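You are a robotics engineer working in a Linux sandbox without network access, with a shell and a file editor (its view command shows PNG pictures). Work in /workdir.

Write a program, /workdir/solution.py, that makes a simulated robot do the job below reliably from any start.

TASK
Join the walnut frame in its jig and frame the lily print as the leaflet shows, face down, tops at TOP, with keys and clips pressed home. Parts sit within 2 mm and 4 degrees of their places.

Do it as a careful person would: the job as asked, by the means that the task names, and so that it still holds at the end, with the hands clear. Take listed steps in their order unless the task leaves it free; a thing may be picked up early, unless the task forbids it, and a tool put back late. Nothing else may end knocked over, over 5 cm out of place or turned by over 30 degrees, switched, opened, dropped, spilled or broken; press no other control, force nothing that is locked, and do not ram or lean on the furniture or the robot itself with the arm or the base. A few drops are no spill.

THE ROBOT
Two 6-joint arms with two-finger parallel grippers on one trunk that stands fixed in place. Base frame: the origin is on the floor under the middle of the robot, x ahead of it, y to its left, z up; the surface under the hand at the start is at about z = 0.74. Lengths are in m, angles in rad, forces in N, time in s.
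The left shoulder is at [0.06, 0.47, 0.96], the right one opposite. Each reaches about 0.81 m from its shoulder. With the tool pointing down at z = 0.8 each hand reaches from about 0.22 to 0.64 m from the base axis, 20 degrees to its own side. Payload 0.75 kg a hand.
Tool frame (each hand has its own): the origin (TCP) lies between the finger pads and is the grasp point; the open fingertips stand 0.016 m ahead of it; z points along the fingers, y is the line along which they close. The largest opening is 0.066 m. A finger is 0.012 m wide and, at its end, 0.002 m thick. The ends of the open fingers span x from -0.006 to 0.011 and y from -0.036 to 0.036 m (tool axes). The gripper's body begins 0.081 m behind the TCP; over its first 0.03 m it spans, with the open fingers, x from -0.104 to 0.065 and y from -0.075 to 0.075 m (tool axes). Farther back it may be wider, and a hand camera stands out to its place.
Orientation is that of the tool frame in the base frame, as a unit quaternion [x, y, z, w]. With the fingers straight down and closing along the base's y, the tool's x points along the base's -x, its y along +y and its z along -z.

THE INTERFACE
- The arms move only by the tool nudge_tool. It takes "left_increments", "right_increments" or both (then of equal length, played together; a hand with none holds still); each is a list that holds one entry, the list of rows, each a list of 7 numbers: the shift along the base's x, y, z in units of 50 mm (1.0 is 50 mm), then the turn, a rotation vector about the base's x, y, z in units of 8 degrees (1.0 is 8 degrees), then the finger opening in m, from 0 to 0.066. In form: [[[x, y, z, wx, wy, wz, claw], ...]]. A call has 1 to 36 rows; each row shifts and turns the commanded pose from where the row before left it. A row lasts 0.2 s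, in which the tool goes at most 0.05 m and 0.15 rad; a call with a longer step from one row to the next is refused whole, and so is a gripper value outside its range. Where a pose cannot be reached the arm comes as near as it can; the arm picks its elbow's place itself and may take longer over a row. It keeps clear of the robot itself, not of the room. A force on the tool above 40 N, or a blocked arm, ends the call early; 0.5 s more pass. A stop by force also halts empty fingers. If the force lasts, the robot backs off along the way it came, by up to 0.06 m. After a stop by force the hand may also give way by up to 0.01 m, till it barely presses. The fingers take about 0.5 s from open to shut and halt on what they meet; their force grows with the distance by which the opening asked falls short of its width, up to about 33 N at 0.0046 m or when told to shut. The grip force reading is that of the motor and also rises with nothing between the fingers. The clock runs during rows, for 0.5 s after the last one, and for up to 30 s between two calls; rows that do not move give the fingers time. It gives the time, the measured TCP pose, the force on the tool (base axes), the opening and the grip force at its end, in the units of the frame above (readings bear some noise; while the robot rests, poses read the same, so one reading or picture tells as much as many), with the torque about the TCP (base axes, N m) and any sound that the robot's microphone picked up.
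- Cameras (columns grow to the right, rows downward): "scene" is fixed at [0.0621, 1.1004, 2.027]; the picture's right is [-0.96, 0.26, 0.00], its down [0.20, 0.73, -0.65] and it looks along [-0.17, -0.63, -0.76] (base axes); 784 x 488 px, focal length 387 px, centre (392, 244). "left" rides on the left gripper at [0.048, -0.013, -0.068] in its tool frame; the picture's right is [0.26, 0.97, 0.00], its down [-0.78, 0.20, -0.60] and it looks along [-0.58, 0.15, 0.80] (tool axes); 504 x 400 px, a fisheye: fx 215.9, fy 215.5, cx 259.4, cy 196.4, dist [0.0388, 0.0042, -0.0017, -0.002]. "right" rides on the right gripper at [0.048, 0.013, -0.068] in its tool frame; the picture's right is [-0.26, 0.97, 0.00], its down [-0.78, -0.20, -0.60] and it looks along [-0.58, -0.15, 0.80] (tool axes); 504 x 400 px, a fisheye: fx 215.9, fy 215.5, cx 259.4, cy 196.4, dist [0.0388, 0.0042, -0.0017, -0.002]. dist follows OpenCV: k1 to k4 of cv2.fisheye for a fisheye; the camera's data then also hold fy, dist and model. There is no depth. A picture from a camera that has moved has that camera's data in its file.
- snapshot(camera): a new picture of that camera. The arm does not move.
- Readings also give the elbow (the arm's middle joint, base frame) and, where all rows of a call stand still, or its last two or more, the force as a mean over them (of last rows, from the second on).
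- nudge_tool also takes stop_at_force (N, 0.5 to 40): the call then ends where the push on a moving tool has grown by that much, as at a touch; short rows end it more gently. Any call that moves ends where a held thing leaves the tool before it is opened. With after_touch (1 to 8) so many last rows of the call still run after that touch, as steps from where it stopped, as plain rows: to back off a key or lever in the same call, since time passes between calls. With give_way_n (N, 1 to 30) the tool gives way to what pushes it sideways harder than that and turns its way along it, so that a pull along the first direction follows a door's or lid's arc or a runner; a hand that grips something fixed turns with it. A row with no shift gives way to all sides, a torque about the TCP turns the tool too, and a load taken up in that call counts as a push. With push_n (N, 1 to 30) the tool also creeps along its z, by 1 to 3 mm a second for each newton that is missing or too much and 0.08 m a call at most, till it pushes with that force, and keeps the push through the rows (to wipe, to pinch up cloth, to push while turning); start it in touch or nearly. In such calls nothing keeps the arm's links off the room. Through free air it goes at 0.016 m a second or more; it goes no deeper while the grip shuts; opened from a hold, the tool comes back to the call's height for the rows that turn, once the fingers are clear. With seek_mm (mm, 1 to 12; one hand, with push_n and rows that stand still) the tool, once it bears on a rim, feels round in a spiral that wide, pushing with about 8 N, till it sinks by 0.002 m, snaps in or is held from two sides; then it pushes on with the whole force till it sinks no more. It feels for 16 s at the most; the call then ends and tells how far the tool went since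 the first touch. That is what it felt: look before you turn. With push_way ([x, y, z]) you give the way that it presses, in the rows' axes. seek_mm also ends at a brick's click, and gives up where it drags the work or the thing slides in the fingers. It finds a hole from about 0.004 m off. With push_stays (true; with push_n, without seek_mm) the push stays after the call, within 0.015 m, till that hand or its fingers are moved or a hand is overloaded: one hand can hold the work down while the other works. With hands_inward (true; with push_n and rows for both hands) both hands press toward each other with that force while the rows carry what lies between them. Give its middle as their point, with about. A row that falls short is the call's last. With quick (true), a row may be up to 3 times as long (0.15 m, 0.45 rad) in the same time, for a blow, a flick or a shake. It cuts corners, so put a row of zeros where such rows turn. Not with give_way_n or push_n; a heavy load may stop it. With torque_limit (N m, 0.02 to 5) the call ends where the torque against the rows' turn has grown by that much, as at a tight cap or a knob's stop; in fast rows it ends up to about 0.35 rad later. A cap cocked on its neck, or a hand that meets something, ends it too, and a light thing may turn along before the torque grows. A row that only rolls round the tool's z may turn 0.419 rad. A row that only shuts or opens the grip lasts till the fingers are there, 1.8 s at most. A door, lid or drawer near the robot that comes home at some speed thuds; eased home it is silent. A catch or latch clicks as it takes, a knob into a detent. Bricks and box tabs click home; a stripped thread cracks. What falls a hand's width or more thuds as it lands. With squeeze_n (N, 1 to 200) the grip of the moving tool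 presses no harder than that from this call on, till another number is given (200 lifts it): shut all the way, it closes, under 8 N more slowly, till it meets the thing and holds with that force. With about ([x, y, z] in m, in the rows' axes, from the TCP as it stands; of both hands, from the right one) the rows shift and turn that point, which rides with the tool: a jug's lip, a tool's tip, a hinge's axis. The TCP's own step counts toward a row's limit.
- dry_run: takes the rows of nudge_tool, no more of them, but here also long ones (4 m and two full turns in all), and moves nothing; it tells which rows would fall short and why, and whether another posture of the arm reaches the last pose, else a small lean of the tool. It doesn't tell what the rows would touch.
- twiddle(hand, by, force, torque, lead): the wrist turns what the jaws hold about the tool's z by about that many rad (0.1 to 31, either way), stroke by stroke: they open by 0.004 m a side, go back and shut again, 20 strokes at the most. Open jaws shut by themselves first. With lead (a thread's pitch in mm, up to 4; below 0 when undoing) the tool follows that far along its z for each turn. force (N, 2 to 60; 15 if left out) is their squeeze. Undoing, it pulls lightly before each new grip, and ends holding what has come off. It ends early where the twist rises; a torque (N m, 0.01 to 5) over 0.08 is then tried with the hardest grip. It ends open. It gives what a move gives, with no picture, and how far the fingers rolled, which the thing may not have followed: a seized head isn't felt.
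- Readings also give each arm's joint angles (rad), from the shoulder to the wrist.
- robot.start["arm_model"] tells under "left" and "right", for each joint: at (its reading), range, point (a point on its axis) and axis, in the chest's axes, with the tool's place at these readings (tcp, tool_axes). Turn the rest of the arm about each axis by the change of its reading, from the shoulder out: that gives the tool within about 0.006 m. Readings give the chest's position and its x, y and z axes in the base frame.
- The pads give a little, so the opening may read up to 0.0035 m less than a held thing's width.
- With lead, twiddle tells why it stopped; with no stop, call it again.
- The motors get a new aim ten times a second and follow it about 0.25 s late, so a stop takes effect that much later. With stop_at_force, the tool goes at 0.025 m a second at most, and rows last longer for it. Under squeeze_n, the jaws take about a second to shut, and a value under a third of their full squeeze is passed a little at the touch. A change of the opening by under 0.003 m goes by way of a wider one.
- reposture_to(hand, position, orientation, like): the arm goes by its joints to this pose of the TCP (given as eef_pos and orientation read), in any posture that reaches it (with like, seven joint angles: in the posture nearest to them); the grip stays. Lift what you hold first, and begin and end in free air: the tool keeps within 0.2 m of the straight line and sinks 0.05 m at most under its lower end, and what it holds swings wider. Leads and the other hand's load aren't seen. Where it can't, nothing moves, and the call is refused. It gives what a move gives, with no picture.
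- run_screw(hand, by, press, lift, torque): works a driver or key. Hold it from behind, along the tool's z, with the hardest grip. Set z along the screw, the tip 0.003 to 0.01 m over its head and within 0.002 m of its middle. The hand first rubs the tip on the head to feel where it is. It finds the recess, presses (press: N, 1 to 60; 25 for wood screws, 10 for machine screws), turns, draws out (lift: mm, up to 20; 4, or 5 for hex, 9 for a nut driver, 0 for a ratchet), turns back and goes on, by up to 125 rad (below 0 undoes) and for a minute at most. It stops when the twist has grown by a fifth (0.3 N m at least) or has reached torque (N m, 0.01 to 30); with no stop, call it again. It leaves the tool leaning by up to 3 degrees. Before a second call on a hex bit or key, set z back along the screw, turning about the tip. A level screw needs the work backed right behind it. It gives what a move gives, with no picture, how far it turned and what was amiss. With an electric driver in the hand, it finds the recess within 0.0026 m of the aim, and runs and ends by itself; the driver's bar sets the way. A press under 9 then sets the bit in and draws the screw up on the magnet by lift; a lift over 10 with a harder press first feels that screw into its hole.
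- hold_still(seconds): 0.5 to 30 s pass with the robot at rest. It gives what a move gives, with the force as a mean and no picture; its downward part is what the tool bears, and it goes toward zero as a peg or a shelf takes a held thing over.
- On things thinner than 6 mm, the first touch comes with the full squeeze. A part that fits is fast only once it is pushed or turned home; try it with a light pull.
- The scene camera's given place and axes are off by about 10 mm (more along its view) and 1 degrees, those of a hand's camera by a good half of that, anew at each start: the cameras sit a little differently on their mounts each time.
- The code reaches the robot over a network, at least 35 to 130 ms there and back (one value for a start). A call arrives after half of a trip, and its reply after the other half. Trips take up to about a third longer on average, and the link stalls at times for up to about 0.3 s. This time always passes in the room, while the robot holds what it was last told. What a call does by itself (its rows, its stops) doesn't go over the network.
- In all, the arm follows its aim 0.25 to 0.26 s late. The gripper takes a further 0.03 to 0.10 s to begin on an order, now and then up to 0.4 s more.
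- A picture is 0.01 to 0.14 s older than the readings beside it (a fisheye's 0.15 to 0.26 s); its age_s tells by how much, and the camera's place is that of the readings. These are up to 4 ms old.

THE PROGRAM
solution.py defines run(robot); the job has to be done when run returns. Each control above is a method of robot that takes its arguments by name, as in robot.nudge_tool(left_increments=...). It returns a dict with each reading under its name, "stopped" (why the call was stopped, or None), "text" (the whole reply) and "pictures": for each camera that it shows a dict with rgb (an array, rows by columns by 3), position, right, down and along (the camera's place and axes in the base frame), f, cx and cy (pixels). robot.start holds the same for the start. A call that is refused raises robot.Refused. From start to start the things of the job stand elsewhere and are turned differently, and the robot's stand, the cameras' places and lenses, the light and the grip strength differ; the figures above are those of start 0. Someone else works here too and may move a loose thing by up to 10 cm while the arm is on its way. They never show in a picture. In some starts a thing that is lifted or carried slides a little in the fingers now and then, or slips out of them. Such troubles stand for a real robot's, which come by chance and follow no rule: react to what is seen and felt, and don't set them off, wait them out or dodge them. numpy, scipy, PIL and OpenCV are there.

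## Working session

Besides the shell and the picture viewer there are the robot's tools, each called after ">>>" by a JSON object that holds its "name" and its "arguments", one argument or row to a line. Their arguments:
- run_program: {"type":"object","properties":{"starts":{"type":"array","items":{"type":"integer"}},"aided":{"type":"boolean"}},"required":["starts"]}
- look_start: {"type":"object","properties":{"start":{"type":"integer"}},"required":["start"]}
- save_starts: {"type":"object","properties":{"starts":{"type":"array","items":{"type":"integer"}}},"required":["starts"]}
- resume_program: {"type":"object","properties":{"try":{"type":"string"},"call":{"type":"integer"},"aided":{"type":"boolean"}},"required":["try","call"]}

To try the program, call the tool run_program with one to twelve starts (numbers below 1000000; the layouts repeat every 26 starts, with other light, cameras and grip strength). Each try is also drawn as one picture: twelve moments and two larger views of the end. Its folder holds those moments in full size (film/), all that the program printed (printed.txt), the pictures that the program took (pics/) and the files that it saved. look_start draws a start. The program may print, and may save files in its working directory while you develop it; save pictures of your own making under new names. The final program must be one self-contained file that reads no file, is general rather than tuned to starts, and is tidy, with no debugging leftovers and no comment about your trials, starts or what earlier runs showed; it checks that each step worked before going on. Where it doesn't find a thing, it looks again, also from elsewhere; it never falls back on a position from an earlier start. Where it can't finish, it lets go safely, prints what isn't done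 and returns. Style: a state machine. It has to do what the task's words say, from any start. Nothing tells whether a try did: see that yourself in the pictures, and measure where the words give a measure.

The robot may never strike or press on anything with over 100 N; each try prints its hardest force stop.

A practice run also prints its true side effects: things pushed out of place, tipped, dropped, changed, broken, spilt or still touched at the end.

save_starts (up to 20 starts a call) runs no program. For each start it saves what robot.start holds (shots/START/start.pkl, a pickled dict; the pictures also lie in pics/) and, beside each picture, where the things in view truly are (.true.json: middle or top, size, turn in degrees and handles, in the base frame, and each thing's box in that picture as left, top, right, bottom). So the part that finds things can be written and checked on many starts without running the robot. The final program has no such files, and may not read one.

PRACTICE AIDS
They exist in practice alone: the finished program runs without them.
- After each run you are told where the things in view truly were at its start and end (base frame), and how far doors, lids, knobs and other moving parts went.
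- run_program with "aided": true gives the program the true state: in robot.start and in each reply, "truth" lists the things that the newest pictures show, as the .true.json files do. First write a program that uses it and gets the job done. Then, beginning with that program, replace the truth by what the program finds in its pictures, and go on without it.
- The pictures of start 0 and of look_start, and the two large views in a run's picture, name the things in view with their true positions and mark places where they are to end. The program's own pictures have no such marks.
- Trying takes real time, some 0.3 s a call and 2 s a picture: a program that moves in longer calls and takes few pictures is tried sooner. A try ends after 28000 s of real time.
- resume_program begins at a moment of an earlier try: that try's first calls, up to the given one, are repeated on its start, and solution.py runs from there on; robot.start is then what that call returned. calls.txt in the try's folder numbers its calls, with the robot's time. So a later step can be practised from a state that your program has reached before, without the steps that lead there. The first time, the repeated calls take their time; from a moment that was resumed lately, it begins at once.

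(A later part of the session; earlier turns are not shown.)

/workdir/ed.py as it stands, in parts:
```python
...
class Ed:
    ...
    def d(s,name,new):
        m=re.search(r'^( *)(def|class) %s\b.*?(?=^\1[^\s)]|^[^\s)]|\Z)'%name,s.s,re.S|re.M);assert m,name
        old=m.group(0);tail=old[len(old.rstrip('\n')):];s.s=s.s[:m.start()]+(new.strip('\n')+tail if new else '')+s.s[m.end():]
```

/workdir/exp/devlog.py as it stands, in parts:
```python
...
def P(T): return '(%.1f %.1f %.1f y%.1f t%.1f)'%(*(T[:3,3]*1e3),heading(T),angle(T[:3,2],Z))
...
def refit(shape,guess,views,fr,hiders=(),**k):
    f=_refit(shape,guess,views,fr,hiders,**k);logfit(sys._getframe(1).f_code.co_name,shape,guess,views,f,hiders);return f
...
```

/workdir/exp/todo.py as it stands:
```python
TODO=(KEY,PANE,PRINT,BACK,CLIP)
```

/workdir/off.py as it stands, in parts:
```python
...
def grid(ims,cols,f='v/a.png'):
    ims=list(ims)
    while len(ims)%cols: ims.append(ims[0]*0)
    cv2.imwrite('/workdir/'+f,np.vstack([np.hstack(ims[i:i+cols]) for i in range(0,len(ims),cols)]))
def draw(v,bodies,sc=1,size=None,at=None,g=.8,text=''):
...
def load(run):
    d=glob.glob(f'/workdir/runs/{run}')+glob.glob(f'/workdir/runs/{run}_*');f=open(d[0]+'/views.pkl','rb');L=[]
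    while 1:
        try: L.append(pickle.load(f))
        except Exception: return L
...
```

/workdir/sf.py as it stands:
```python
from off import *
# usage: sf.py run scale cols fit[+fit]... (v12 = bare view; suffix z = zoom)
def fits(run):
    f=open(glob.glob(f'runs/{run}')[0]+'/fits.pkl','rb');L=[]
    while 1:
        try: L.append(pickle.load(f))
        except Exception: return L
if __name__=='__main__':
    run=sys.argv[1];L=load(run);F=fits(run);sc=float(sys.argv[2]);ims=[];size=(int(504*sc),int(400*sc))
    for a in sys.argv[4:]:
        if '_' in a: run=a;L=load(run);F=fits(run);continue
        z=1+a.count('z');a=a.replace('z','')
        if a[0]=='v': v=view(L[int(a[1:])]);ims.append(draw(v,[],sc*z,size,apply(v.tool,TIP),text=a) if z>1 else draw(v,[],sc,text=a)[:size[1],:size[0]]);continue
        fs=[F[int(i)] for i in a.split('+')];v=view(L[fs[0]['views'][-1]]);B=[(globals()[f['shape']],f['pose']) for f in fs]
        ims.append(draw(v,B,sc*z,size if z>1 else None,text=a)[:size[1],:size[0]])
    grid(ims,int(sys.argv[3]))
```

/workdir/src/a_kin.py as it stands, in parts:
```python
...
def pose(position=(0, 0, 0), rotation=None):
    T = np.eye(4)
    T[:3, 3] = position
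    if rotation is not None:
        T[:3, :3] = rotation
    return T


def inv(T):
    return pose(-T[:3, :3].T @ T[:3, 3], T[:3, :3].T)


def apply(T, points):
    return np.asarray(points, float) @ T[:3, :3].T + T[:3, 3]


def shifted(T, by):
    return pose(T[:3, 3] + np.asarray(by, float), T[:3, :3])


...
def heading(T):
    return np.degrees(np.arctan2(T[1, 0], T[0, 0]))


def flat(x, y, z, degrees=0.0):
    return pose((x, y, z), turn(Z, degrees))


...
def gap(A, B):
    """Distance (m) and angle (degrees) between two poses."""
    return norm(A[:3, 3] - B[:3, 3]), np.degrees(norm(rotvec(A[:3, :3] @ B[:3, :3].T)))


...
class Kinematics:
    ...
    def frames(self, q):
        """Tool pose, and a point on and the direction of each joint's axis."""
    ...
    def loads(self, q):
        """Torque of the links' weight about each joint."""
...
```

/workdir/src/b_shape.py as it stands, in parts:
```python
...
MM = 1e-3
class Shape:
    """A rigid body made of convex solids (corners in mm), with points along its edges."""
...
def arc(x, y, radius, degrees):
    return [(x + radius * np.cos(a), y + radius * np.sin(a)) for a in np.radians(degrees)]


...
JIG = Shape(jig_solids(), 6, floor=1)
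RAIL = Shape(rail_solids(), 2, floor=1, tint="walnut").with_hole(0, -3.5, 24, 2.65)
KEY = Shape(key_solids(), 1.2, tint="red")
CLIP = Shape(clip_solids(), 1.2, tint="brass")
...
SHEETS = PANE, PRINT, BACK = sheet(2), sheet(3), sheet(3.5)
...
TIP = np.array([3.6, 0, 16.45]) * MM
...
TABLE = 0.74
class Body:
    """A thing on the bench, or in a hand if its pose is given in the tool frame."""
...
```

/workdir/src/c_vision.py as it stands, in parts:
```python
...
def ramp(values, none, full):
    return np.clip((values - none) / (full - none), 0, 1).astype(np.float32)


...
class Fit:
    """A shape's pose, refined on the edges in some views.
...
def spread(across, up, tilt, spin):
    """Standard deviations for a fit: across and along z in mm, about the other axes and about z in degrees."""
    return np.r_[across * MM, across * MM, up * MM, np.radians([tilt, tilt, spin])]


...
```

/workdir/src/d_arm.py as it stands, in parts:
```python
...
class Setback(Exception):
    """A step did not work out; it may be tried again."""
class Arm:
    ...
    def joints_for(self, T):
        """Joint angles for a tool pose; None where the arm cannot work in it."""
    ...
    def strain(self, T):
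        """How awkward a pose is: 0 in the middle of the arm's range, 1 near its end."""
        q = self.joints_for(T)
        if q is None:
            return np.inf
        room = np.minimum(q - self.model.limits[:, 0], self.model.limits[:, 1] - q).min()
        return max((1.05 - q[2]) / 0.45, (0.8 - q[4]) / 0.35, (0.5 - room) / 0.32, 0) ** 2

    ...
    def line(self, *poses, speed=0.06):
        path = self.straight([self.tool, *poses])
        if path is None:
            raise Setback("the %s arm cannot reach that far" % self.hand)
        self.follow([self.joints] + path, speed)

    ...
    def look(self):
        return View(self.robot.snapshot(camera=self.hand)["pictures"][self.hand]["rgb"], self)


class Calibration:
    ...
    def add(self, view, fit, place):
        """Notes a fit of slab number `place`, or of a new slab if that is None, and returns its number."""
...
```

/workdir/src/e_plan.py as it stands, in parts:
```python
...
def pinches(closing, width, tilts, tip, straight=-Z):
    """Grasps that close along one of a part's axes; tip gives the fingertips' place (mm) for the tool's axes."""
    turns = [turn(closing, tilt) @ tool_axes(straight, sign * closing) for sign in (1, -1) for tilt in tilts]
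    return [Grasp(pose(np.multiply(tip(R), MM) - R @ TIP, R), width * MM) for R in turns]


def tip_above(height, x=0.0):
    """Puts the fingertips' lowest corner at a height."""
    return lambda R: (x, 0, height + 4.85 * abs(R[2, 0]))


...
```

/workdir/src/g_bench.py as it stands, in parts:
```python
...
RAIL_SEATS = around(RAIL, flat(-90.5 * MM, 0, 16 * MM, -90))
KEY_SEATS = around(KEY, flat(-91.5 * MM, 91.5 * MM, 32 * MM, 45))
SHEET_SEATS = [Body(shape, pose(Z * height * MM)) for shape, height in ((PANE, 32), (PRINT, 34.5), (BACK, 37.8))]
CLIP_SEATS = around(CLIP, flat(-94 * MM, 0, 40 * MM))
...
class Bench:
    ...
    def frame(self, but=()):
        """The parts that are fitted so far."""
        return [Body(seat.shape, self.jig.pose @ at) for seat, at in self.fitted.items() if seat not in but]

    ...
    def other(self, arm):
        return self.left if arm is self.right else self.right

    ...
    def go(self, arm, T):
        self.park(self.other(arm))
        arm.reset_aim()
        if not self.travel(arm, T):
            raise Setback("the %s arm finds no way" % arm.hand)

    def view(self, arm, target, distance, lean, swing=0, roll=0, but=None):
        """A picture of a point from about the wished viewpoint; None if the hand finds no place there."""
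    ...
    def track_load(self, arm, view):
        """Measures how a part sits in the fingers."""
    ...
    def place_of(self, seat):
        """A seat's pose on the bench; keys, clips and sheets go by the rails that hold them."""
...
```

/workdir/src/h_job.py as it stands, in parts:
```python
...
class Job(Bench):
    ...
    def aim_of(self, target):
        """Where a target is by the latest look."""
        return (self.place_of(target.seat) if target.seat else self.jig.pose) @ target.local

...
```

```bash
cd /workdir && grep push runs/021*/res.txt | tail -22; python3 sf.py 021_start0 0.9 4 4+5+6+7 12+14+15z v10z v11z 27+28+29 v26z v30 38 39 40+41 33+34+35+36+37 v39
```

```text
push 275 [-0.1 -0.1 5.8|-0.0 -0.0 -0.1] 0.0 [-0.3  2.2  3.6]
push 276 [-0.6 0.1 2.3|0.0 0.0 -0.1] 1.6 [-3.9  6.2  5. ]
push 277 [-0.5 -0.0 2.3|-0.0 0.1 -0.1] 2.1 [-5.8  9.4  7.5]
push 285 [0.5 0.2 4.0|0.1 0.0 -0.2] 0.0 [ 1.3 -2.   4.1]
push 286 [0.2 0.3 1.7|-0.1 -0.0 -0.2] 0.0 [-0.3 -0.7  7.2]
push 287 [1.0 -1.0 1.5|-0.1 -0.1 -0.2] 1.8 [-7.  11.   5.1]
push 295 [-0.5 0.3 26.0|0.2 0.2 0.0] 0.0 [-3.8  5.7  2. ]
push 296 [0.1 -0.3 21.6|-0.3 -0.1 0.0] 0.0 [ 0.7 -3.4  5.2]
push 297 [1.4 -0.5 18.6|-0.2 -0.1 0.1] 0.7 [-4.9  9.1  5.3]
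push 298 [1.9 -0.9 17.1|-0.4 -0.3 0.2] 2.8 [ 4.1 -6.  12.5]
push 299 [2.0 -0.9 17.0|-0.4 -0.4 0.0] 6.4 [ 2.1 -1.5 16.1]
push 300 [1.9 -0.8 16.9|-0.5 -0.3 0.0] 11.6 [-4.5  7.8 18.2]
push 301 [1.9 -0.6 16.8|-0.4 -0.4 0.2] 16.7 [-4.5  8.1 20.6]
push 355 [-0.2 0.9 4.6|-0.0 -0.1 0.0] 0.0 [0.2 1.5 4.6]
push 356 [-0.8 0.5 0.0|-0.0 0.2 0.2] 0.0 [-0.4 -0.5  4.6]
push 366 [0.3 0.2 21.9|0.2 -0.4 -0.1] 0.0 [2.2 1.4 3.6]
push 367 [-0.3 0.0 16.0|-0.1 0.0 -0.1] 1.2 [-11.5  -9.    1.2]
push 368 [-0.0 0.1 11.8|0.0 -0.2 -0.1] 0.3 [4.8 2.6 6.3]
push 369 [1.7 1.2 11.0|0.2 -0.5 -0.1] 1.1 [-12.2  -8.    8.9]
push 370 [2.1 1.4 10.7|0.3 -0.6 -0.1] 5.2 [ 6.2  4.8 13.6]
push 371 [1.8 1.3 10.8|0.5 -0.7 -0.0] 9.8 [-1.2 -0.4 14.1]
push 372 [2.2 1.4 10.6|0.4 -0.4 -0.2] 14.8 [-9.  -6.8 18.1]
```

View /workdir/v/a.png

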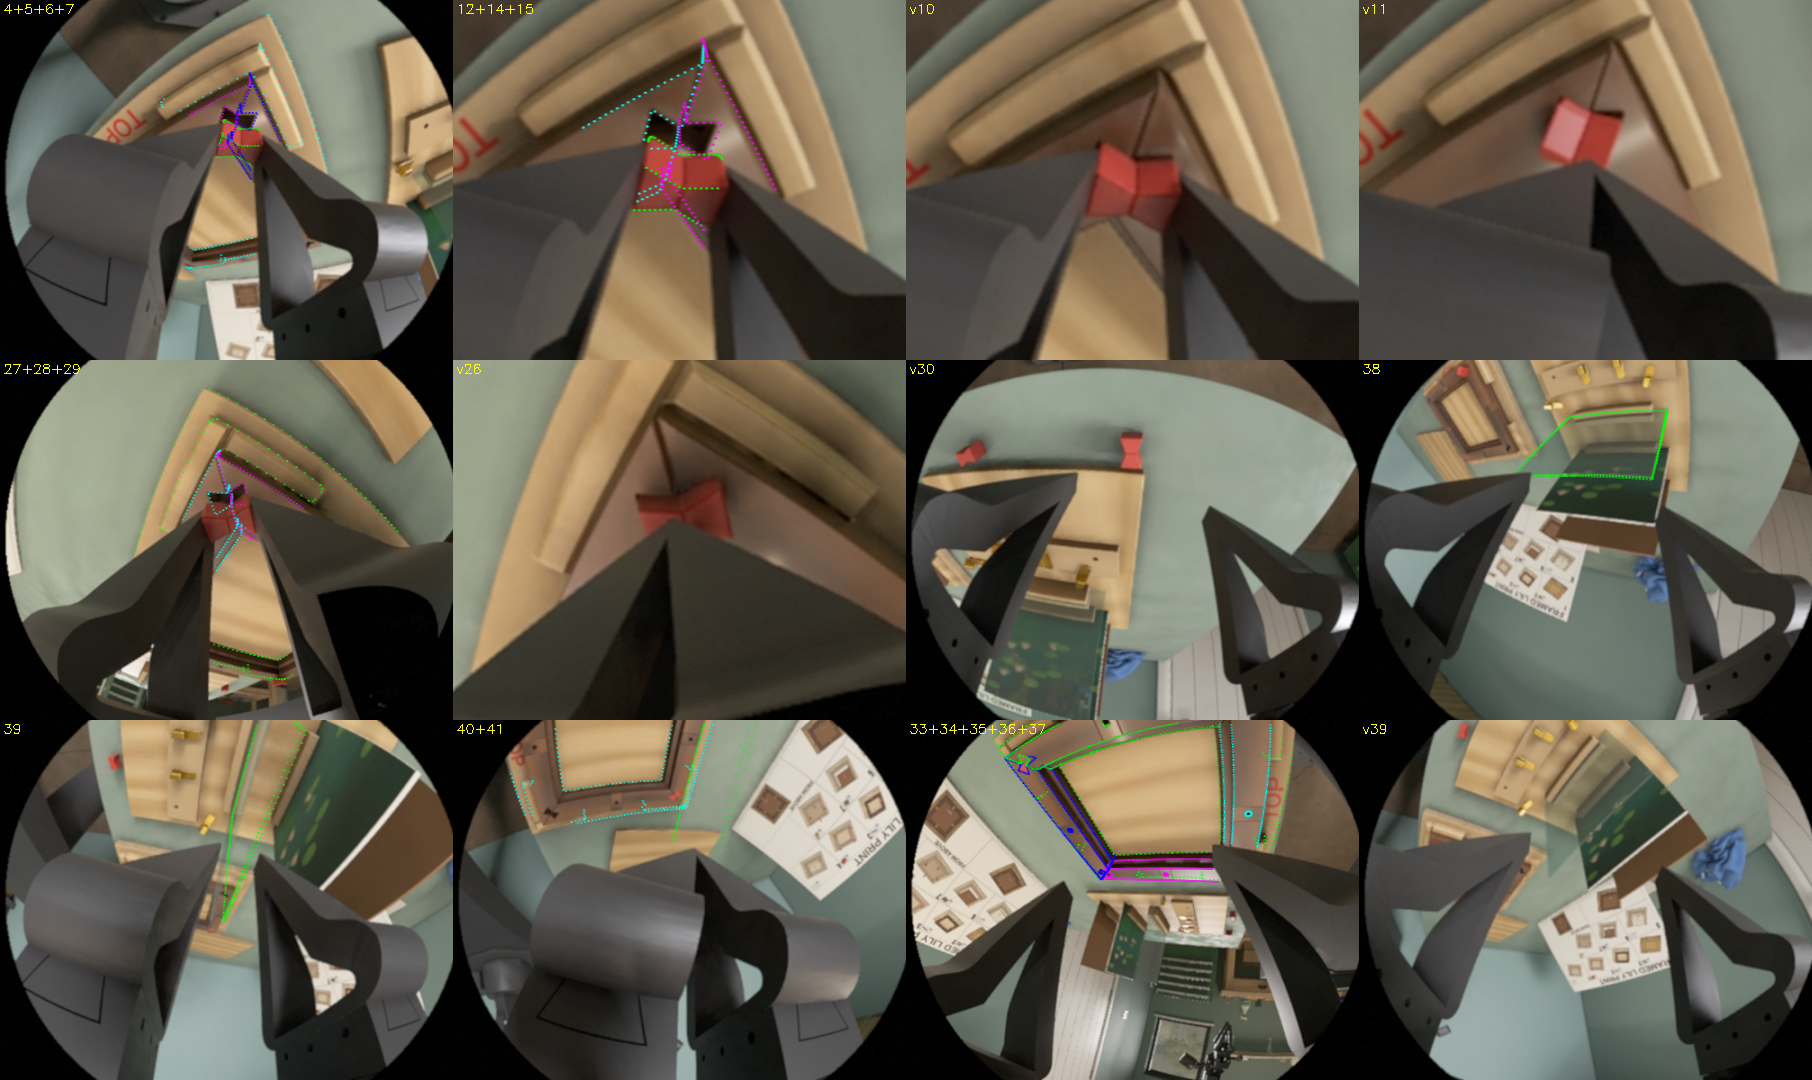

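```bash
cd /workdir && cat > t36.py <<'E'
from sf import *
for runs in(('015_start0','021_start0'),('015_start3',)):
  rows=[]
  for run in runs:
    L=load(run);F=fits(run);seen=set()
    for f in F:
        if f['shape']=='JIG' and f['score']>.5:
          for n in f['views']:
            if n in seen or n<0: continue
            seen.add(n);e=dict(L[n]);last=[x for x in L if x['hand']==e['hand']][-1]
            for k in('offsets','flex','base','mount'): e[k]=last[k]
            v=view(e);v0=view(L[n]);g=v.camera@inv(v0.camera)@f['pose'];H=[(globals()[s],v.camera@inv(v0.camera)@T) for s,T in f['hiders']]
            ft=Fit(JIG,g,[v],spread(20,20,5,5),(4,3,2,1.5,1.5),H);m=v.arm.model;T,p,ax=m.frames(v.joints)
            r=np.cross(ft.pose[:3,2],Z);out=np.cross(ax[1],Z)
            tip=apply(v.tool,TIP);dz=apply(inv(ft.pose),tip)[2]+TABLE-tip[2]
            rows.append((e['hand'][0],m.loads(v.joints)[4],'%s v%2d q%s L3 %5.2f L4 %5.2f  pitch %5.1f roll %5.1f dz %4.1f  sd %.2f n%d'%(run[:3],n,v.joints.round(1),*m.loads(v.joints)[3:5],np.degrees(r@ax[1]),np.degrees(r@out),dz*1e3,np.degrees(np.sqrt(ft.covariance[3,3]+ft.covariance[4,4])),ft.count)))
  for r in sorted(rows)[::(1 if len(runs)>1 else 2)]: print(r[0],r[2])
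  print(last['flex']*1e3)
E
python3 t36.py
```

```text
l 015 v 4 q[ 1.1  0.7  1.5 -1.2  0.5  1.5] L3  0.26 L4 -0.01  pitch   0.0 roll   0.1 dz -0.1  sd 0.11 n212
l 015 v55 q[ 1.   0.6  1.3 -0.1  1.2  0.2] L3  0.04 L4  0.06  pitch   1.6 roll  -1.1 dz  5.8  sd 0.54 n126
l 021 v 4 q[ 1.   0.6  1.3 -0.1  1.1  0.2] L3  0.04 L4  0.06  pitch   1.0 roll   2.2 dz  0.9  sd 0.78 n68
l 015 v56 q[ 1.   0.7  1.4 -0.1  1.   0.2] L3  0.05 L4  0.09  pitch   0.9 roll   2.2 dz  0.9  sd 1.15 n67
l 021 v 9 q[ 1.   0.7  1.4 -0.1  1.   0.2] L3  0.03 L4  0.09  pitch   1.1 roll  -0.7 dz  4.5  sd 0.39 n109
l 021 v 5 q[ 1.   0.7  1.4 -0.1  0.9  0.2] L3  0.04 L4  0.09  pitch   1.5 roll  -0.7 dz  4.9  sd 0.58 n71
l 021 v 7 q[ 1.1  0.7  1.4 -0.1  0.9  0.3] L3  0.07 L4  0.09  pitch   1.2 roll  -1.1 dz  5.2  sd 0.42 n90
l 015 v63 q[0.8 0.9 0.9 0.3 1.1 2.2] L3 -0.17 L4  0.14  pitch   0.0 roll   0.0 dz -0.8  sd 0.26 n83
l 015 v62 q[0.9 0.9 0.8 0.2 1.2 2.3] L3 -0.15 L4  0.16  pitch   0.0 roll  -0.9 dz -1.0  sd 0.27 n144
l 015 v 2 q[ 1.1  0.6  1.3 -0.6  1.  -0.3] L3  0.33 L4  0.17  pitch  -0.0 roll  -0.0 dz -0.4  sd 0.17 n254
l 015 v 7 q[0.7 0.7 1.  0.3 1.1 0.4] L3 -0.22 L4  0.19  pitch   0.1 roll   0.2 dz  1.0  sd 0.18 n295
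l 021 v17 q[0.9 0.8 1.  0.1 1.  2.6] L3 -0.07 L4  0.21  pitch  -0.3 roll   0.1 dz -0.8  sd 0.23 n161
l 021 v18 q[0.9 0.9 1.1 0.2 0.8 2.6] L3 -0.08 L4  0.24  pitch   0.0 roll   0.3 dz -1.0  sd 0.22 n84
l 015 v 6 q[ 1.   0.9  0.9 -0.1  1.   2.2] L3  0.09 L4  0.25  pitch  -0.1 roll   0.1 dz -0.2  sd 0.17 n247
l 015 v 1 q[ 0.8  0.1  1.6 -0.   1.   0.6] L3  0.01 L4  0.31  pitch  -0.1 roll   0.4 dz  0.8  sd 0.26 n275
l 015 v 3 q[ 0.9  0.7  1.1 -0.   0.7 -1.9] L3  0.02 L4  0.36  pitch   0.1 roll  -0.1 dz  0.4  sd 0.18 n242
l 021 v42 q[ 1.1  0.7  0.8 -0.3  1.  -0.6] L3  0.20 L4  0.37  pitch  -2.2 roll  -1.3 dz -3.3  sd 0.46 n126
l 015 v 5 q[ 0.9  0.9  1.1 -0.   0.7 -0.1] L3  0.01 L4  0.37  pitch  -0.0 roll  -0.1 dz -0.2  sd 0.15 n206
l 015 v 8 q[ 0.9  0.2  1.8 -0.   0.6 -0.1] L3  0.00 L4  0.42  pitch  -0.1 roll  -0.0 dz -0.4  sd 0.17 n239
r 015 v13 q[ 1.   0.5  2.  -1.6  0.4  2. ] L3  0.20 L4 -0.26  pitch   0.0 roll   0.0 dz -0.4  sd 0.08 n255
r 015 v68 q[ 0.9  0.5  1.6 -0.   1.3  0.1] L3  0.01 L4 -0.12  pitch  -0.4 roll   0.1 dz -2.4  sd 0.60 n116
r 015 v69 q[ 0.9  0.5  1.6 -0.   1.1  0.1] L3  0.02 L4 -0.10  pitch  -0.3 roll   2.5 dz  0.4  sd 0.48 n104
r 021 v23 q[ 0.7  0.8  1.  -0.2  1.3 -1.7] L3  0.12 L4  0.02  pitch   3.3 roll  -1.4 dz  3.5  sd 0.50 n154
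r 015 v47 q[ 0.7  0.5  1.5 -0.1  1.1  0.7] L3  0.04 L4  0.02  pitch  -0.1 roll   0.1 dz -0.9  sd 4.02 n28
r 015 v48 q[ 0.7  0.6  1.5 -0.1  1.   0.8] L3  0.04 L4  0.03  pitch  -0.1 roll   0.1 dz -1.2  sd 4.81 n14
r 021 v24 q[ 0.7  0.8  1.2 -0.2  1.1 -1.6] L3  0.11 L4  0.05  pitch   3.5 roll  -1.0 dz  1.7  sd 0.40 n110
r 015 v33 q[1.  0.5 1.6 0.  0.9 2.5] L3 -0.01 L4  0.07  pitch   0.3 roll  -0.7 dz -1.7  sd 4.22 n20
r 015 v30 q[ 0.9  0.7  1.2 -0.   1.1  2.4] L3  0.00 L4  0.07  pitch  -0.0 roll  -0.5 dz -2.2  sd 0.49 n70
r 015 v16 q[ 1.1  0.3  1.8 -0.7  0.8 -0.1] L3  0.32 L4  0.10  pitch  -0.0 roll   0.2 dz  0.3  sd 0.17 n248
r 015 v11 q[ 0.4  0.3  1.8  0.6  0.8 -0. ] L3 -0.27 L4  0.11  pitch  -0.2 roll  -0.1 dz  0.3  sd 0.17 n263
r 015 v42 q[0.7 0.9 0.7 0.1 1.3 2.2] L3 -0.06 L4  0.12  pitch   0.2 roll  -0.0 dz -0.1  sd 0.34 n95
r 015 v43 q[0.7 1.  0.9 0.1 1.2 2.2] L3 -0.06 L4  0.12  pitch  -0.0 roll  -0.4 dz  0.6  sd 4.65 n28
r 015 v37 q[ 1.1  0.9  0.8 -0.3  1.3 -2. ] L3  0.22 L4  0.13  pitch  -0.6 roll  -0.2 dz  2.8  sd 0.58 n69
r 015 v32 q[ 1.1  0.4  1.7 -0.2  0.9  2.7] L3  0.11 L4  0.13  pitch   0.8 roll  -1.5 dz -7.0  sd 0.34 n129
r 015 v31 q[ 0.9  0.6  1.5 -0.2  0.9  2.5] L3  0.09 L4  0.15  pitch  -0.1 roll  -0.4 dz -0.7  sd 0.26 n107
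r 015 v38 q[ 1.   0.9  0.9 -0.3  1.  -2. ] L3  0.19 L4  0.16  pitch   0.0 roll  -0.3 dz  0.1  sd 6.69 n16
r 021 v37 q[ 0.9  0.4  1.6 -0.1  0.9  0.3] L3  0.04 L4  0.21  pitch   0.6 roll  -0.7 dz  0.4  sd 0.28 n177
r 015 v49 q[ 0.9  0.4  1.6 -0.1  0.9  0.3] L3  0.04 L4  0.21  pitch   0.5 roll  -0.6 dz  0.1  sd 0.28 n171
r 015 v10 q[ 0.8  0.1  1.6 -0.   1.   0.6] L3  0.01 L4  0.31  pitch   3.2 roll  -0.9 dz 22.2  sd 0.26 n381
r 015 v12 q[ 0.9  0.4  1.8 -0.4  0.5  2.5] L3  0.11 L4  0.32  pitch  -0.2 roll  -0.4 dz -0.6  sd 0.17 n237
r 015 v15 q[ 0.8  0.4  1.7 -0.1  0.5 -1.9] L3  0.03 L4  0.38  pitch  -0.0 roll   0.2 dz -0.5  sd 0.18 n258
r 021 v38 q[ 0.9  0.2  1.9 -0.1  0.4 -0.7] L3  0.02 L4  0.38  pitch   0.7 roll  -0.0 dz -0.1  sd 0.22 n127
r 015 v50 q[ 0.9  0.2  1.9 -0.1  0.4 -0.7] L3  0.02 L4  0.39  pitch   0.6 roll   0.1 dz -0.3  sd 0.24 n116
r 015 v14 q[ 0.8  0.5  1.7 -0.   0.4 -0.1] L3  0.01 L4  0.39  pitch  -0.1 roll  -0.0 dz  0.3  sd 0.14 n214
r 015 v17 q[ 0.7 -0.1  2.2 -0.   0.5 -0.1] L3  0.01 L4  0.44  pitch  -0.1 roll   0.3 dz -0.8  sd 0.17 n247
[ 0.   -0.55 -0.51 -2.55  1.57  0.  ]
l 015 v 4 q[ 1.1  0.5  2.  -2.4  0.4  2.6] L3  0.12 L4 -0.53  pitch   0.0 roll   0.0 dz  0.2  sd 0.09 n266
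l 015 v56 q[ 1.   0.7  1.4 -0.1  1.   0.3] L3  0.03 L4  0.08  pitch  -0.2 roll  -0.9 dz -1.4  sd 0.49 n96
l 015 v 2 q[ 1.2  0.5  1.4 -0.6  1.  -0.2] L3  0.33 L4  0.15  pitch  -0.1 roll  -0.0 dz -0.9  sd 0.16 n257
l 015 v 7 q[0.7 0.6 1.2 0.4 1.1 0.4] L3 -0.23 L4  0.18  pitch   0.2 roll   0.1 dz  0.7  sd 0.17 n301
l 015 v88 q[0.9 0.8 1.  0.  1.1 2.7] L3 -0.03 L4  0.19  pitch  -0.2 roll   0.0 dz -0.6  sd 0.15 n236
l 015 v75 q[0.9 0.8 1.1 0.1 0.9 2.7] L3 -0.07 L4  0.23  pitch  -0.3 roll  -0.2 dz -0.7  sd 0.18 n224
l 015 v 1 q[ 0.8  0.1  1.6 -0.   1.   0.6] L3  0.01 L4  0.31  pitch  -2.3 roll  -2.3 dz -1.8  sd 0.29 n270
l 015 v 3 q[ 1.   0.6  1.4 -0.1  0.7 -1.9] L3  0.02 L4  0.36  pitch   0.1 roll  -0.1 dz  0.2  sd 0.17 n263
r 015 v13 q[ 1.1  0.4  2.1 -1.7  0.5  2.1] L3  0.21 L4 -0.34  pitch   0.1 roll   0.0 dz -0.2  sd 0.08 n255
r 015 v68 q[ 0.9  0.4  1.6 -0.   1.2  0.1] L3  0.02 L4 -0.09  pitch  -0.6 roll   4.0 dz -0.7  sd 0.54 n128
r 015 v32 q[ 1.   0.6  1.4 -0.1  1.2  2.5] L3  0.04 L4 -0.03  pitch   0.2 roll  -0.4 dz -2.8  sd 0.60 n60
r 015 v81 q[ 0.7  0.8  1.1 -0.3  1.3 -1.6] L3  0.19 L4 -0.01  pitch   2.7 roll  -0.4 dz  0.1  sd 0.69 n114
r 015 v47 q[ 0.7  0.5  1.5 -0.1  1.2  0.7] L3  0.04 L4 -0.01  pitch   0.3 roll  -0.1 dz -0.5  sd 3.40 n30
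r 015 v48 q[ 0.7  0.6  1.5 -0.1  1.   0.7] L3  0.04 L4  0.00  pitch   0.3 roll   0.2 dz -0.8  sd 5.82 n9
r 015 v16 q[ 1.2  0.2  1.9 -0.8  0.8 -0. ] L3  0.33 L4  0.05  pitch  -0.1 roll   0.4 dz  0.1  sd 0.17 n255
r 015 v11 q[ 0.4  0.2  1.9  0.7  0.8 -0.1] L3 -0.28 L4  0.06  pitch  -0.2 roll  -0.0 dz -0.1  sd 0.17 n264
r 015 v38 q[ 1.   1.   0.8 -0.2  1.2 -2.1] L3  0.16 L4  0.09  pitch   0.1 roll   0.2 dz -1.2  sd 5.02 n19
r 015 v97 q[ 0.9  0.4  1.5 -0.1  1.   0.3] L3  0.04 L4  0.18  pitch  -1.6 roll  -1.2 dz  0.1  sd 0.29 n160
r 015 v14 q[ 0.9  0.5  1.8 -0.4  0.4  0.5] L3  0.10 L4  0.29  pitch   0.0 roll  -0.1 dz  0.1  sd 0.10 n211
r 015 v95 q[ 0.9  1.   0.8 -0.2  0.9  0.1] L3  0.09 L4  0.32  pitch   0.2 roll  -0.6 dz  0.1  sd 0.95 n47
r 015 v15 q[ 0.8  0.3  1.9 -0.1  0.4 -1.9] L3  0.02 L4  0.36  pitch   0.0 roll   0.2 dz -0.6  sd 0.18 n253
r 015 v50 q[ 0.9  0.3  1.9 -0.1  0.5 -0.7] L3  0.02 L4  0.36  pitch   0.8 roll   0.0 dz -0.1  sd 0.21 n123
[ 0.   -0.25 -0.46  0.18  0.54  0.  ]
```

```bash
cd /workdir && cat > t37.py <<'E'
from sf import *
L=load('021_start0');F=fits('021_start0');ims=[]
for fi,n in((5,4),(27,23)):
    f=F[fi];v=view(L[n]);H=[(globals()[s],T) for s,T in f['hiders']]
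    g=flat(*f['guess'][:2,3],TABLE,heading(f['pose']))
    ft=refit(JIG,g,[v],spread(10,.01,.001,4),H,good=.9);print(P(ft.pose),ft.score)
    ims.append(draw(v,[(JIG,ft.pose)]+[(RAIL,ft.pose@s.pose) for s in RAIL_SEATS],4.2,(950,640),apply(v.tool,(.022,0,.05))))
grid(ims,2)
E
python3 t37.py
```

```text
(426.5 -67.8 740.0 y-1.8 t0.0) 0.6187009758598889
(424.0 -70.3 740.0 y-1.5 t0.0) 0.554281994565058
```

View /workdir/v/a.png

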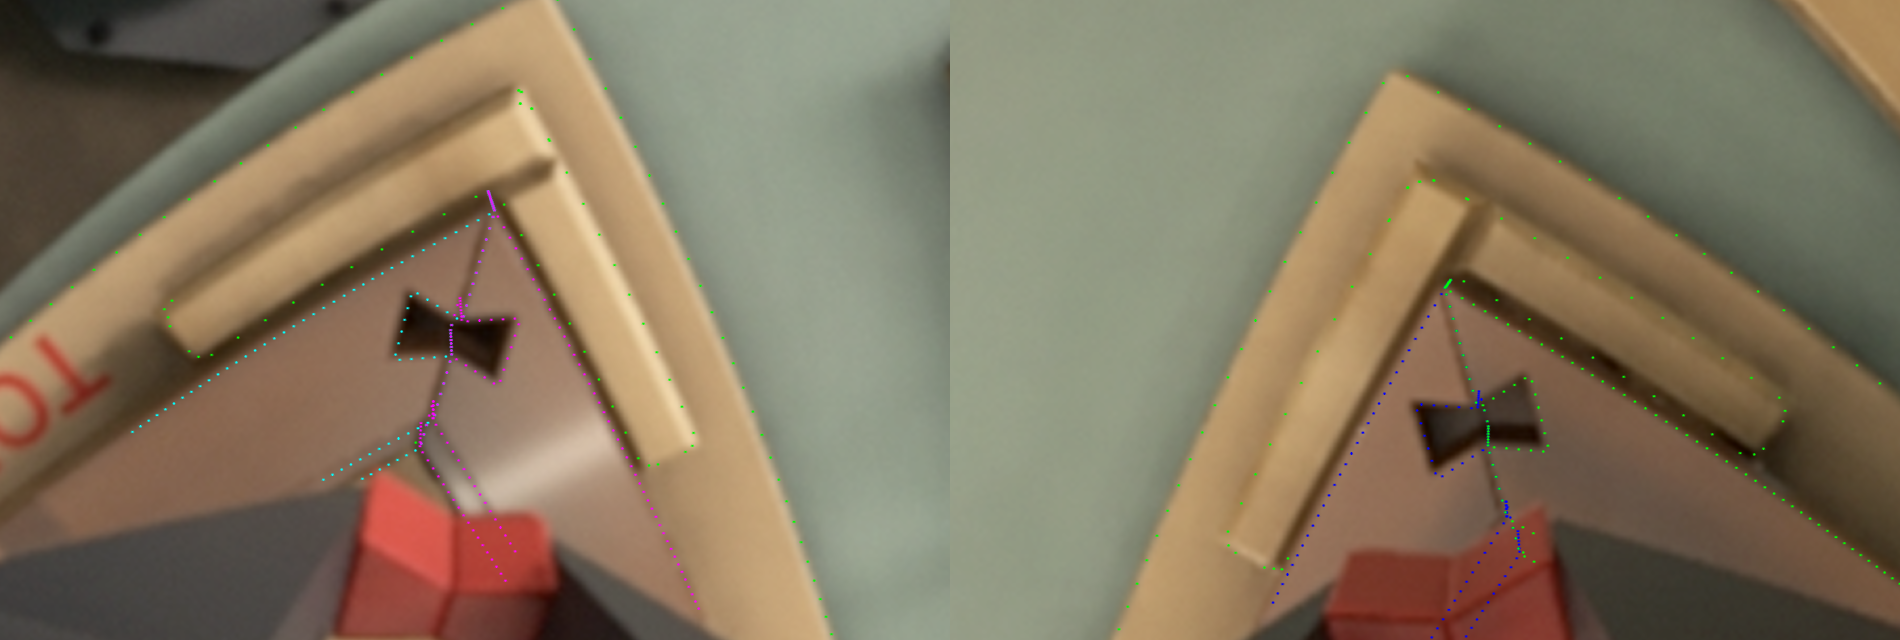

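```bash
cd /workdir && python3 - <<'E'
from ed import *
with Ed('b_shape.py') as e:
    e.r('''BOARD = Shape(''','''SOCKETS = {KEY: Shape([[(0, 3.1, 8), (0, -3.1, 8), (s * 9.2, 6.2, 8), (s * 9.2, -6.2, 8), (0, 0, 7)] for s in (1, -1)],
                      1, floor=7.999, tint="dark"),
           CLIP: Shape([[(x, y, 0) for x, y in arc(0, 0, 2.65, range(0, 360, 15))] + [(0, 0, -1)]],
                       0.6, floor=-0.001, tint="dark")}
BOARD = Shape(''')
with Ed('c_vision.py') as e:
    e.r('''    "red": lambda''','''    "dark": lambda red, yellow, light: ramp(light, -0.5, -2.5),
    "red": lambda''')
with Ed('e_plan.py') as e:
    e.r('''"tool width")                          #''','''"tool width cost")                         #''')
    e.r("tip, straight=-Z):","tip, straight=-Z, cost=0):")
    e.r("R), width * MM) for R","R), width * MM, cost) for R")
    e.r("    KEY: pinches(X, 18, range(-36, 37, 6), tip_above(-2.3)),","    KEY: pinches(X, 18, range(-36, 37, 6), tip_above(-2.3)) + pinches(Y, 12, range(-18, 19, 6), tip_above(-2.3), cost=1),")
    e.r("skew)), (skew / 6) ** 2)","skew)), grasp.cost + (skew / 6) ** 2)")
    e.r("np.array([8, 5, 3, 2]) * MM:","np.array([16, 12] if part.shape in SHEETS else [8, 5, 3, 2]) * MM:")
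    e.r("and arm.joints_for(shifted(part.pose @ at, 0.045 * Z)) is not None),","and arm.strain(shifted(part.pose @ at, 0.04 * Z)) < 1.7),")
with Ed('g_bench.py') as e:
    e.r('''            views = self.views(arm, part.middle + 0.04 * Z, [(0.22, 25, 0, 40), (0.22, 30, -30, -30)])
            fit = refit(part.shape, part.pose, views, spread(5, 2, 1.5, 1.5), [self.boards[BOARD]])
            found = fit.score > 0.35
''','''            return self.track_board(self.views(arm, self.boards[BOARD].middle, [(0.3, 20, 0, 60)]))
''')
    e.r('''    def track_jig(self, views):''','''    def track_board(self, views):
        """Measures the sheet board's pose; the sheets in its slots go with it."""
        board, sheets = self.boards[BOARD], [body for body in self.loose if body.shape in SHEETS]
        fit = refit(BOARD, levelled(board.pose, TABLE), views, spread(10, 1, 0.1, 3),
                    [body for body in sheets if body.shape is not PANE])
        if fit.score < 0.35:
            raise Setback("the sheet board is not where it was")
        for body in sheets + [board]:
            body.pose = fit.pose @ inv(board.pose) @ body.pose

    def hiders(self, view):
        load = self.loads[view.arm]
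        return [Body(load.shape, view.tool @ load.pose)] if load and load.shape is not PANE else []

    def track_socket(self, view, seat):
        """Measures where the hole for a key or clip is."""
        fit = refit(SOCKETS[seat.shape], self.place_of(seat), [view], spread(3, 1e-3, 1e-3, 0.2), self.hiders(view),
                    good=0.6, nudges=[(x, y, 0, 0, 0, 0) for x, y in arc(0, 0, 2.5 * MM, range(0, 360, 60))])
        if fit.score > 0.3:
            self.sockets[seat] = inv(self.jig.pose) @ fit.pose

    def track_jig(self, views):''')
    e.r('''        load = self.loads[views[-1].arm]
        hiders = self.frame() + ([Body(load.shape, view.tool @ load.pose) for view in views] if load else [])
        guess = flat(*self.jig.pose[:2, 3], TABLE, heading(self.jig.pose))
        fit = refit(JIG, guess, views, spread(10, 3, 0.8, 4), hiders)
''','''        hiders = self.frame(SHEET_SEATS[:1]) + [body for view in views for body in self.hiders(view)]
        fit = refit(JIG, levelled(self.jig.pose, TABLE), views, spread(10, 0.1, 1e-3, 4), hiders)
''')
    e.d('track_rails','''
    def track_rails(self, views, seats):
        """Measures where rails lie in the jig; gives the worst of the scores."""
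        scores = []
        for seat in seats:
            fit = Fit(RAIL, self.jig.pose @ seat.pose, views, spread(3, 1e-3, 1e-3, 1), (4, 3, 2, 1.5, 1.5),
                      [self.jig, *self.frame([seat, SHEET_SEATS[0]]), *self.hiders(views[-1])], RAIL.tint)
            self.fitted[seat] = inv(self.jig.pose) @ fit.pose
            scores.append(fit.score)
        return min(scores)
''')
    e.r("self.boards, self.loose, self.fitted = {}, [], {}","self.boards, self.loose, self.fitted, self.sockets = {}, [], {}, {}")
    e.r('''that hold them."""
''','''that hold them."""
        if seat in self.sockets:
            return self.jig.pose @ self.sockets[seat]
''')
with Ed('a_kin.py') as e:
    e.r('''def angle(a, b):''','''def levelled(T, height):
    return flat(*T[:2, 3], height, heading(T))


def angle(a, b):''')
with Ed('h_job.py') as e:
    e.d('hover','''
    def hover(self, arm, target, *heights):
        """Brings the load over a target and measures both; gives the tool pose that puts it there."""
        def goal():
            return self.aim_of(target) @ inv(self.loads[arm].pose)

        views = []
        for height in heights:
            if gap(arm.tool, shifted(goal(), height * Z))[0] < 0.055 and gap(arm.tool, goal())[1] < 15:
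                arm.line(shifted(goal(), height * Z))
            else:
                self.go(arm, shifted(goal(), height * Z))
            views.append(arm.look())
            self.track_load(arm, views[-1])
            self.track_jig(views)
        if target.seat in KEY_SEATS + CLIP_SEATS:
            self.track_socket(views[-1], target.seat)
        return goal()
''')
    e.r("self.hover(arm, target, 0.025)","self.hover(arm, target, 0.04)")
    e.r("self.hover(arm, target, 0.035)","self.hover(arm, target, 0.08, 0.035)")
    e.r("self.hover(arm, target, depth + 0.014, attempt > 0)","self.hover(arm, target, 0.04)")
    e.r('''        fit = refit(part.shape, part.pose, [arm.look()], spread(3, 0.7, 1.5, 2), good=0.4)
        if fit.score < 0.3 or gap(fit.pose, part.pose)[0] > 6 * MM:
            raise Setback("a part has been moved")
        part.pose = fit.pose
''','''        if part.shape in SHEETS:
            self.track_board([arm.look()])
        else:
            fit = refit(part.shape, part.pose, [arm.look()], spread(3, 0.3, 1, 2), good=0.4)
            if fit.score < 0.3 or gap(fit.pose, part.pose)[0] > 6 * MM:
                raise Setback("a part has been moved")
            part.pose = fit.pose
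''')
    e.r("if not -5 * MM < arm.width - grasp.width < 2 * MM:","if not max(grasp.width - 5 * MM, 0.15 * MM) < arm.width < grasp.width + 2 * MM:")
    e.r("        T = self.hover(arm, target, 0.03)\n","        T = self.hover(arm, target, 0.03)\n        self.robot_scene = self.other(arm).look()\n")
E
echo "TODO=(PANE,PRINT,BACK,CLIP,KEY)" > exp/todo.py; ./mk.sh exp/e8.py exp/todo.py
```

```text
(no output)
```

>>> {"name": "resume_program", "arguments": {
  "try": "015_start0",
  "call": 244,
  "aided": true
}}

```text
start 0: the program ran to its end; ended at 388 s after 15 calls; force stops 0; side effects: join jig was pushed out of place; join glazing is still touched; picture: runs/022_start0/film.png
truly, at the start (base frame, m): mitred rail middle [0.516, -0.542, 0.752], turned -23.0 degrees; mitred rail middle [0.549, -0.291, 0.763], turned -174.0 degrees; mitred rail middle [0.515, -0.412, 0.763], turned -13.0 degrees; mitred rail middle [0.501, -0.471, 0.763], turned -13.0 degrees; acrylic pane middle [0.497, 0.249, 0.831], turned -90.0 degrees; lily pond print middle [0.56, 0.249, 0.831], turned -90.0 degrees; hardboard back middle [0.626, 0.249, 0.831], turned -90.0 degrees; dovetail key middle [0.325, 0.35, 0.748], turned 138.0 degrees; retaining clip middle [0.445, 0.31, 0.761], turned 69.0 degrees; dovetail key middle [0.342, 0.278, 0.759], turned -57.0 degrees; retaining clip middle [0.428, 0.274, 0.761], turned -90.0 degrees; dovetail key middle [0.325, 0.229, 0.748], turned -126.0 degrees; retaining clip middle [0.428, 0.224, 0.761], turned -90.0 degrees; dovetail key middle [0.406, 0.143, 0.759], turned 131.0 degrees; retaining clip middle [0.465, 0.154, 0.758], turned -23.0 degrees; squaring jig middle [0.5, -0.066, 0.755], turned -90.0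 degrees
truly, at the end (base frame, m): mitred rail middle [0.333, -0.065, 0.769], turned -92.0 degrees; mitred rail middle [0.515, -0.07, 0.769], turned 88.0 degrees; mitred rail middle [0.421, -0.158, 0.769], turned -2.0 degrees; mitred rail middle [0.427, 0.023, 0.769], turned 178.0 degrees; acrylic pane middle [0.455, -0.07, 0.883], turned -92.0 degrees; lily pond print middle [0.56, 0.249, 0.831], turned -90.0 degrees; hardboard back middle [0.627, 0.249, 0.831], turned -90.0 degrees; retaining clip middle [0.445, 0.31, 0.761], turned 69.0 degrees; retaining clip middle [0.429, 0.274, 0.761], turned -90.0 degrees; retaining clip middle [0.465, 0.154, 0.758], turned -23.0 degrees; squaring jig middle [0.424, -0.067, 0.755], turned -92.0 degrees; moulding board middle [0.521, -0.383, 0.745], turned -103.0 degrees; sheet board middle [0.495, 0.249, 0.756], turned -90.0 degrees; framing leaflet middle [0.838, -0.097, 0.873], turned -100.0 degrees
Setback('the left arm cannot reach that far')
```

```bash
cd /workdir; cut -c1-150 runs/022*/log.txt | grep -v "track_rails\|track_jig" | head -150
```

```text
 360 c244 v-1 RESUMED 359.6 359.6
 368 c247 v0   f0 track_board BOARD 0.63 207 [1.8 0.0 -0.7|-0.0 -0.1 0.2]
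 368 c247 v0 PLAN PANE (500.7 248.1 829.8 y-15.1 t89.9) left cost 1.66 w 2/34 lean 10>32 seat 8 0.1s
 375 c250 v1   f1 track_board BOARD 0.58 208 [-1.5 -0.5 -0.2|0.0 -0.1 0.1]
 381 c254 v1   grip 1.5
 388 c258 v2   f2 track_load PANE 0.65 103 [-0.4 0.9 1.1|-2.5 0.6 -1.7]
 388 c259 v3 SETBACK the left arm cannot reach that far
 388 c259 v3 if not move.target.seat else self.seat_rail if shape is RAIL else self.lay_sheet if shape in SHEETS else self.plug)(arm, move.target)
    ~~~~~~~~~~~~~~~~~~~~~~~~~~~~~~~~~~~~~~~~~~~~~~~~~~~~~~~~~~~~~~~~~~~~~~~~~~~~~~~~~~~~~~~~~~~~~~~~~~~~~~~~~~~~~~~~~~~~~~~~~~~~~~~~~~^^^^^^^^^^^^^^^^
  File "solution.py", line 1738, in lay_sheet
    arm.line(shifted(canted, 0.02 * Z - 4 * MM * aside), shifted(canted, -4 * MM * aside), speed=0.03)
    ~~~~~~~~^^^^^^^^^^^^^^^^^^^^^^^^^^^^^^^^^^^^^^^^^^^^^^^^^^^^^^^^^^^^^^^^^^^^^^^^^^^^^^^^^^^^^^^^^^
  File "solution.py", line 819, in line
    raise Setback("the %s arm cannot reach that far" % self.hand)
<run_path>.Setback: the left arm cannot reach that far
```

```bash
cd /workdir && python3 sf.py 022_start0 1.5 2 2+3 v2; python3 -c "
from off import *
print(load('022_start0')[2]['joints'])"
```

```text
[ 1.1   0.83  0.74 -0.43  1.18  2.65]
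```

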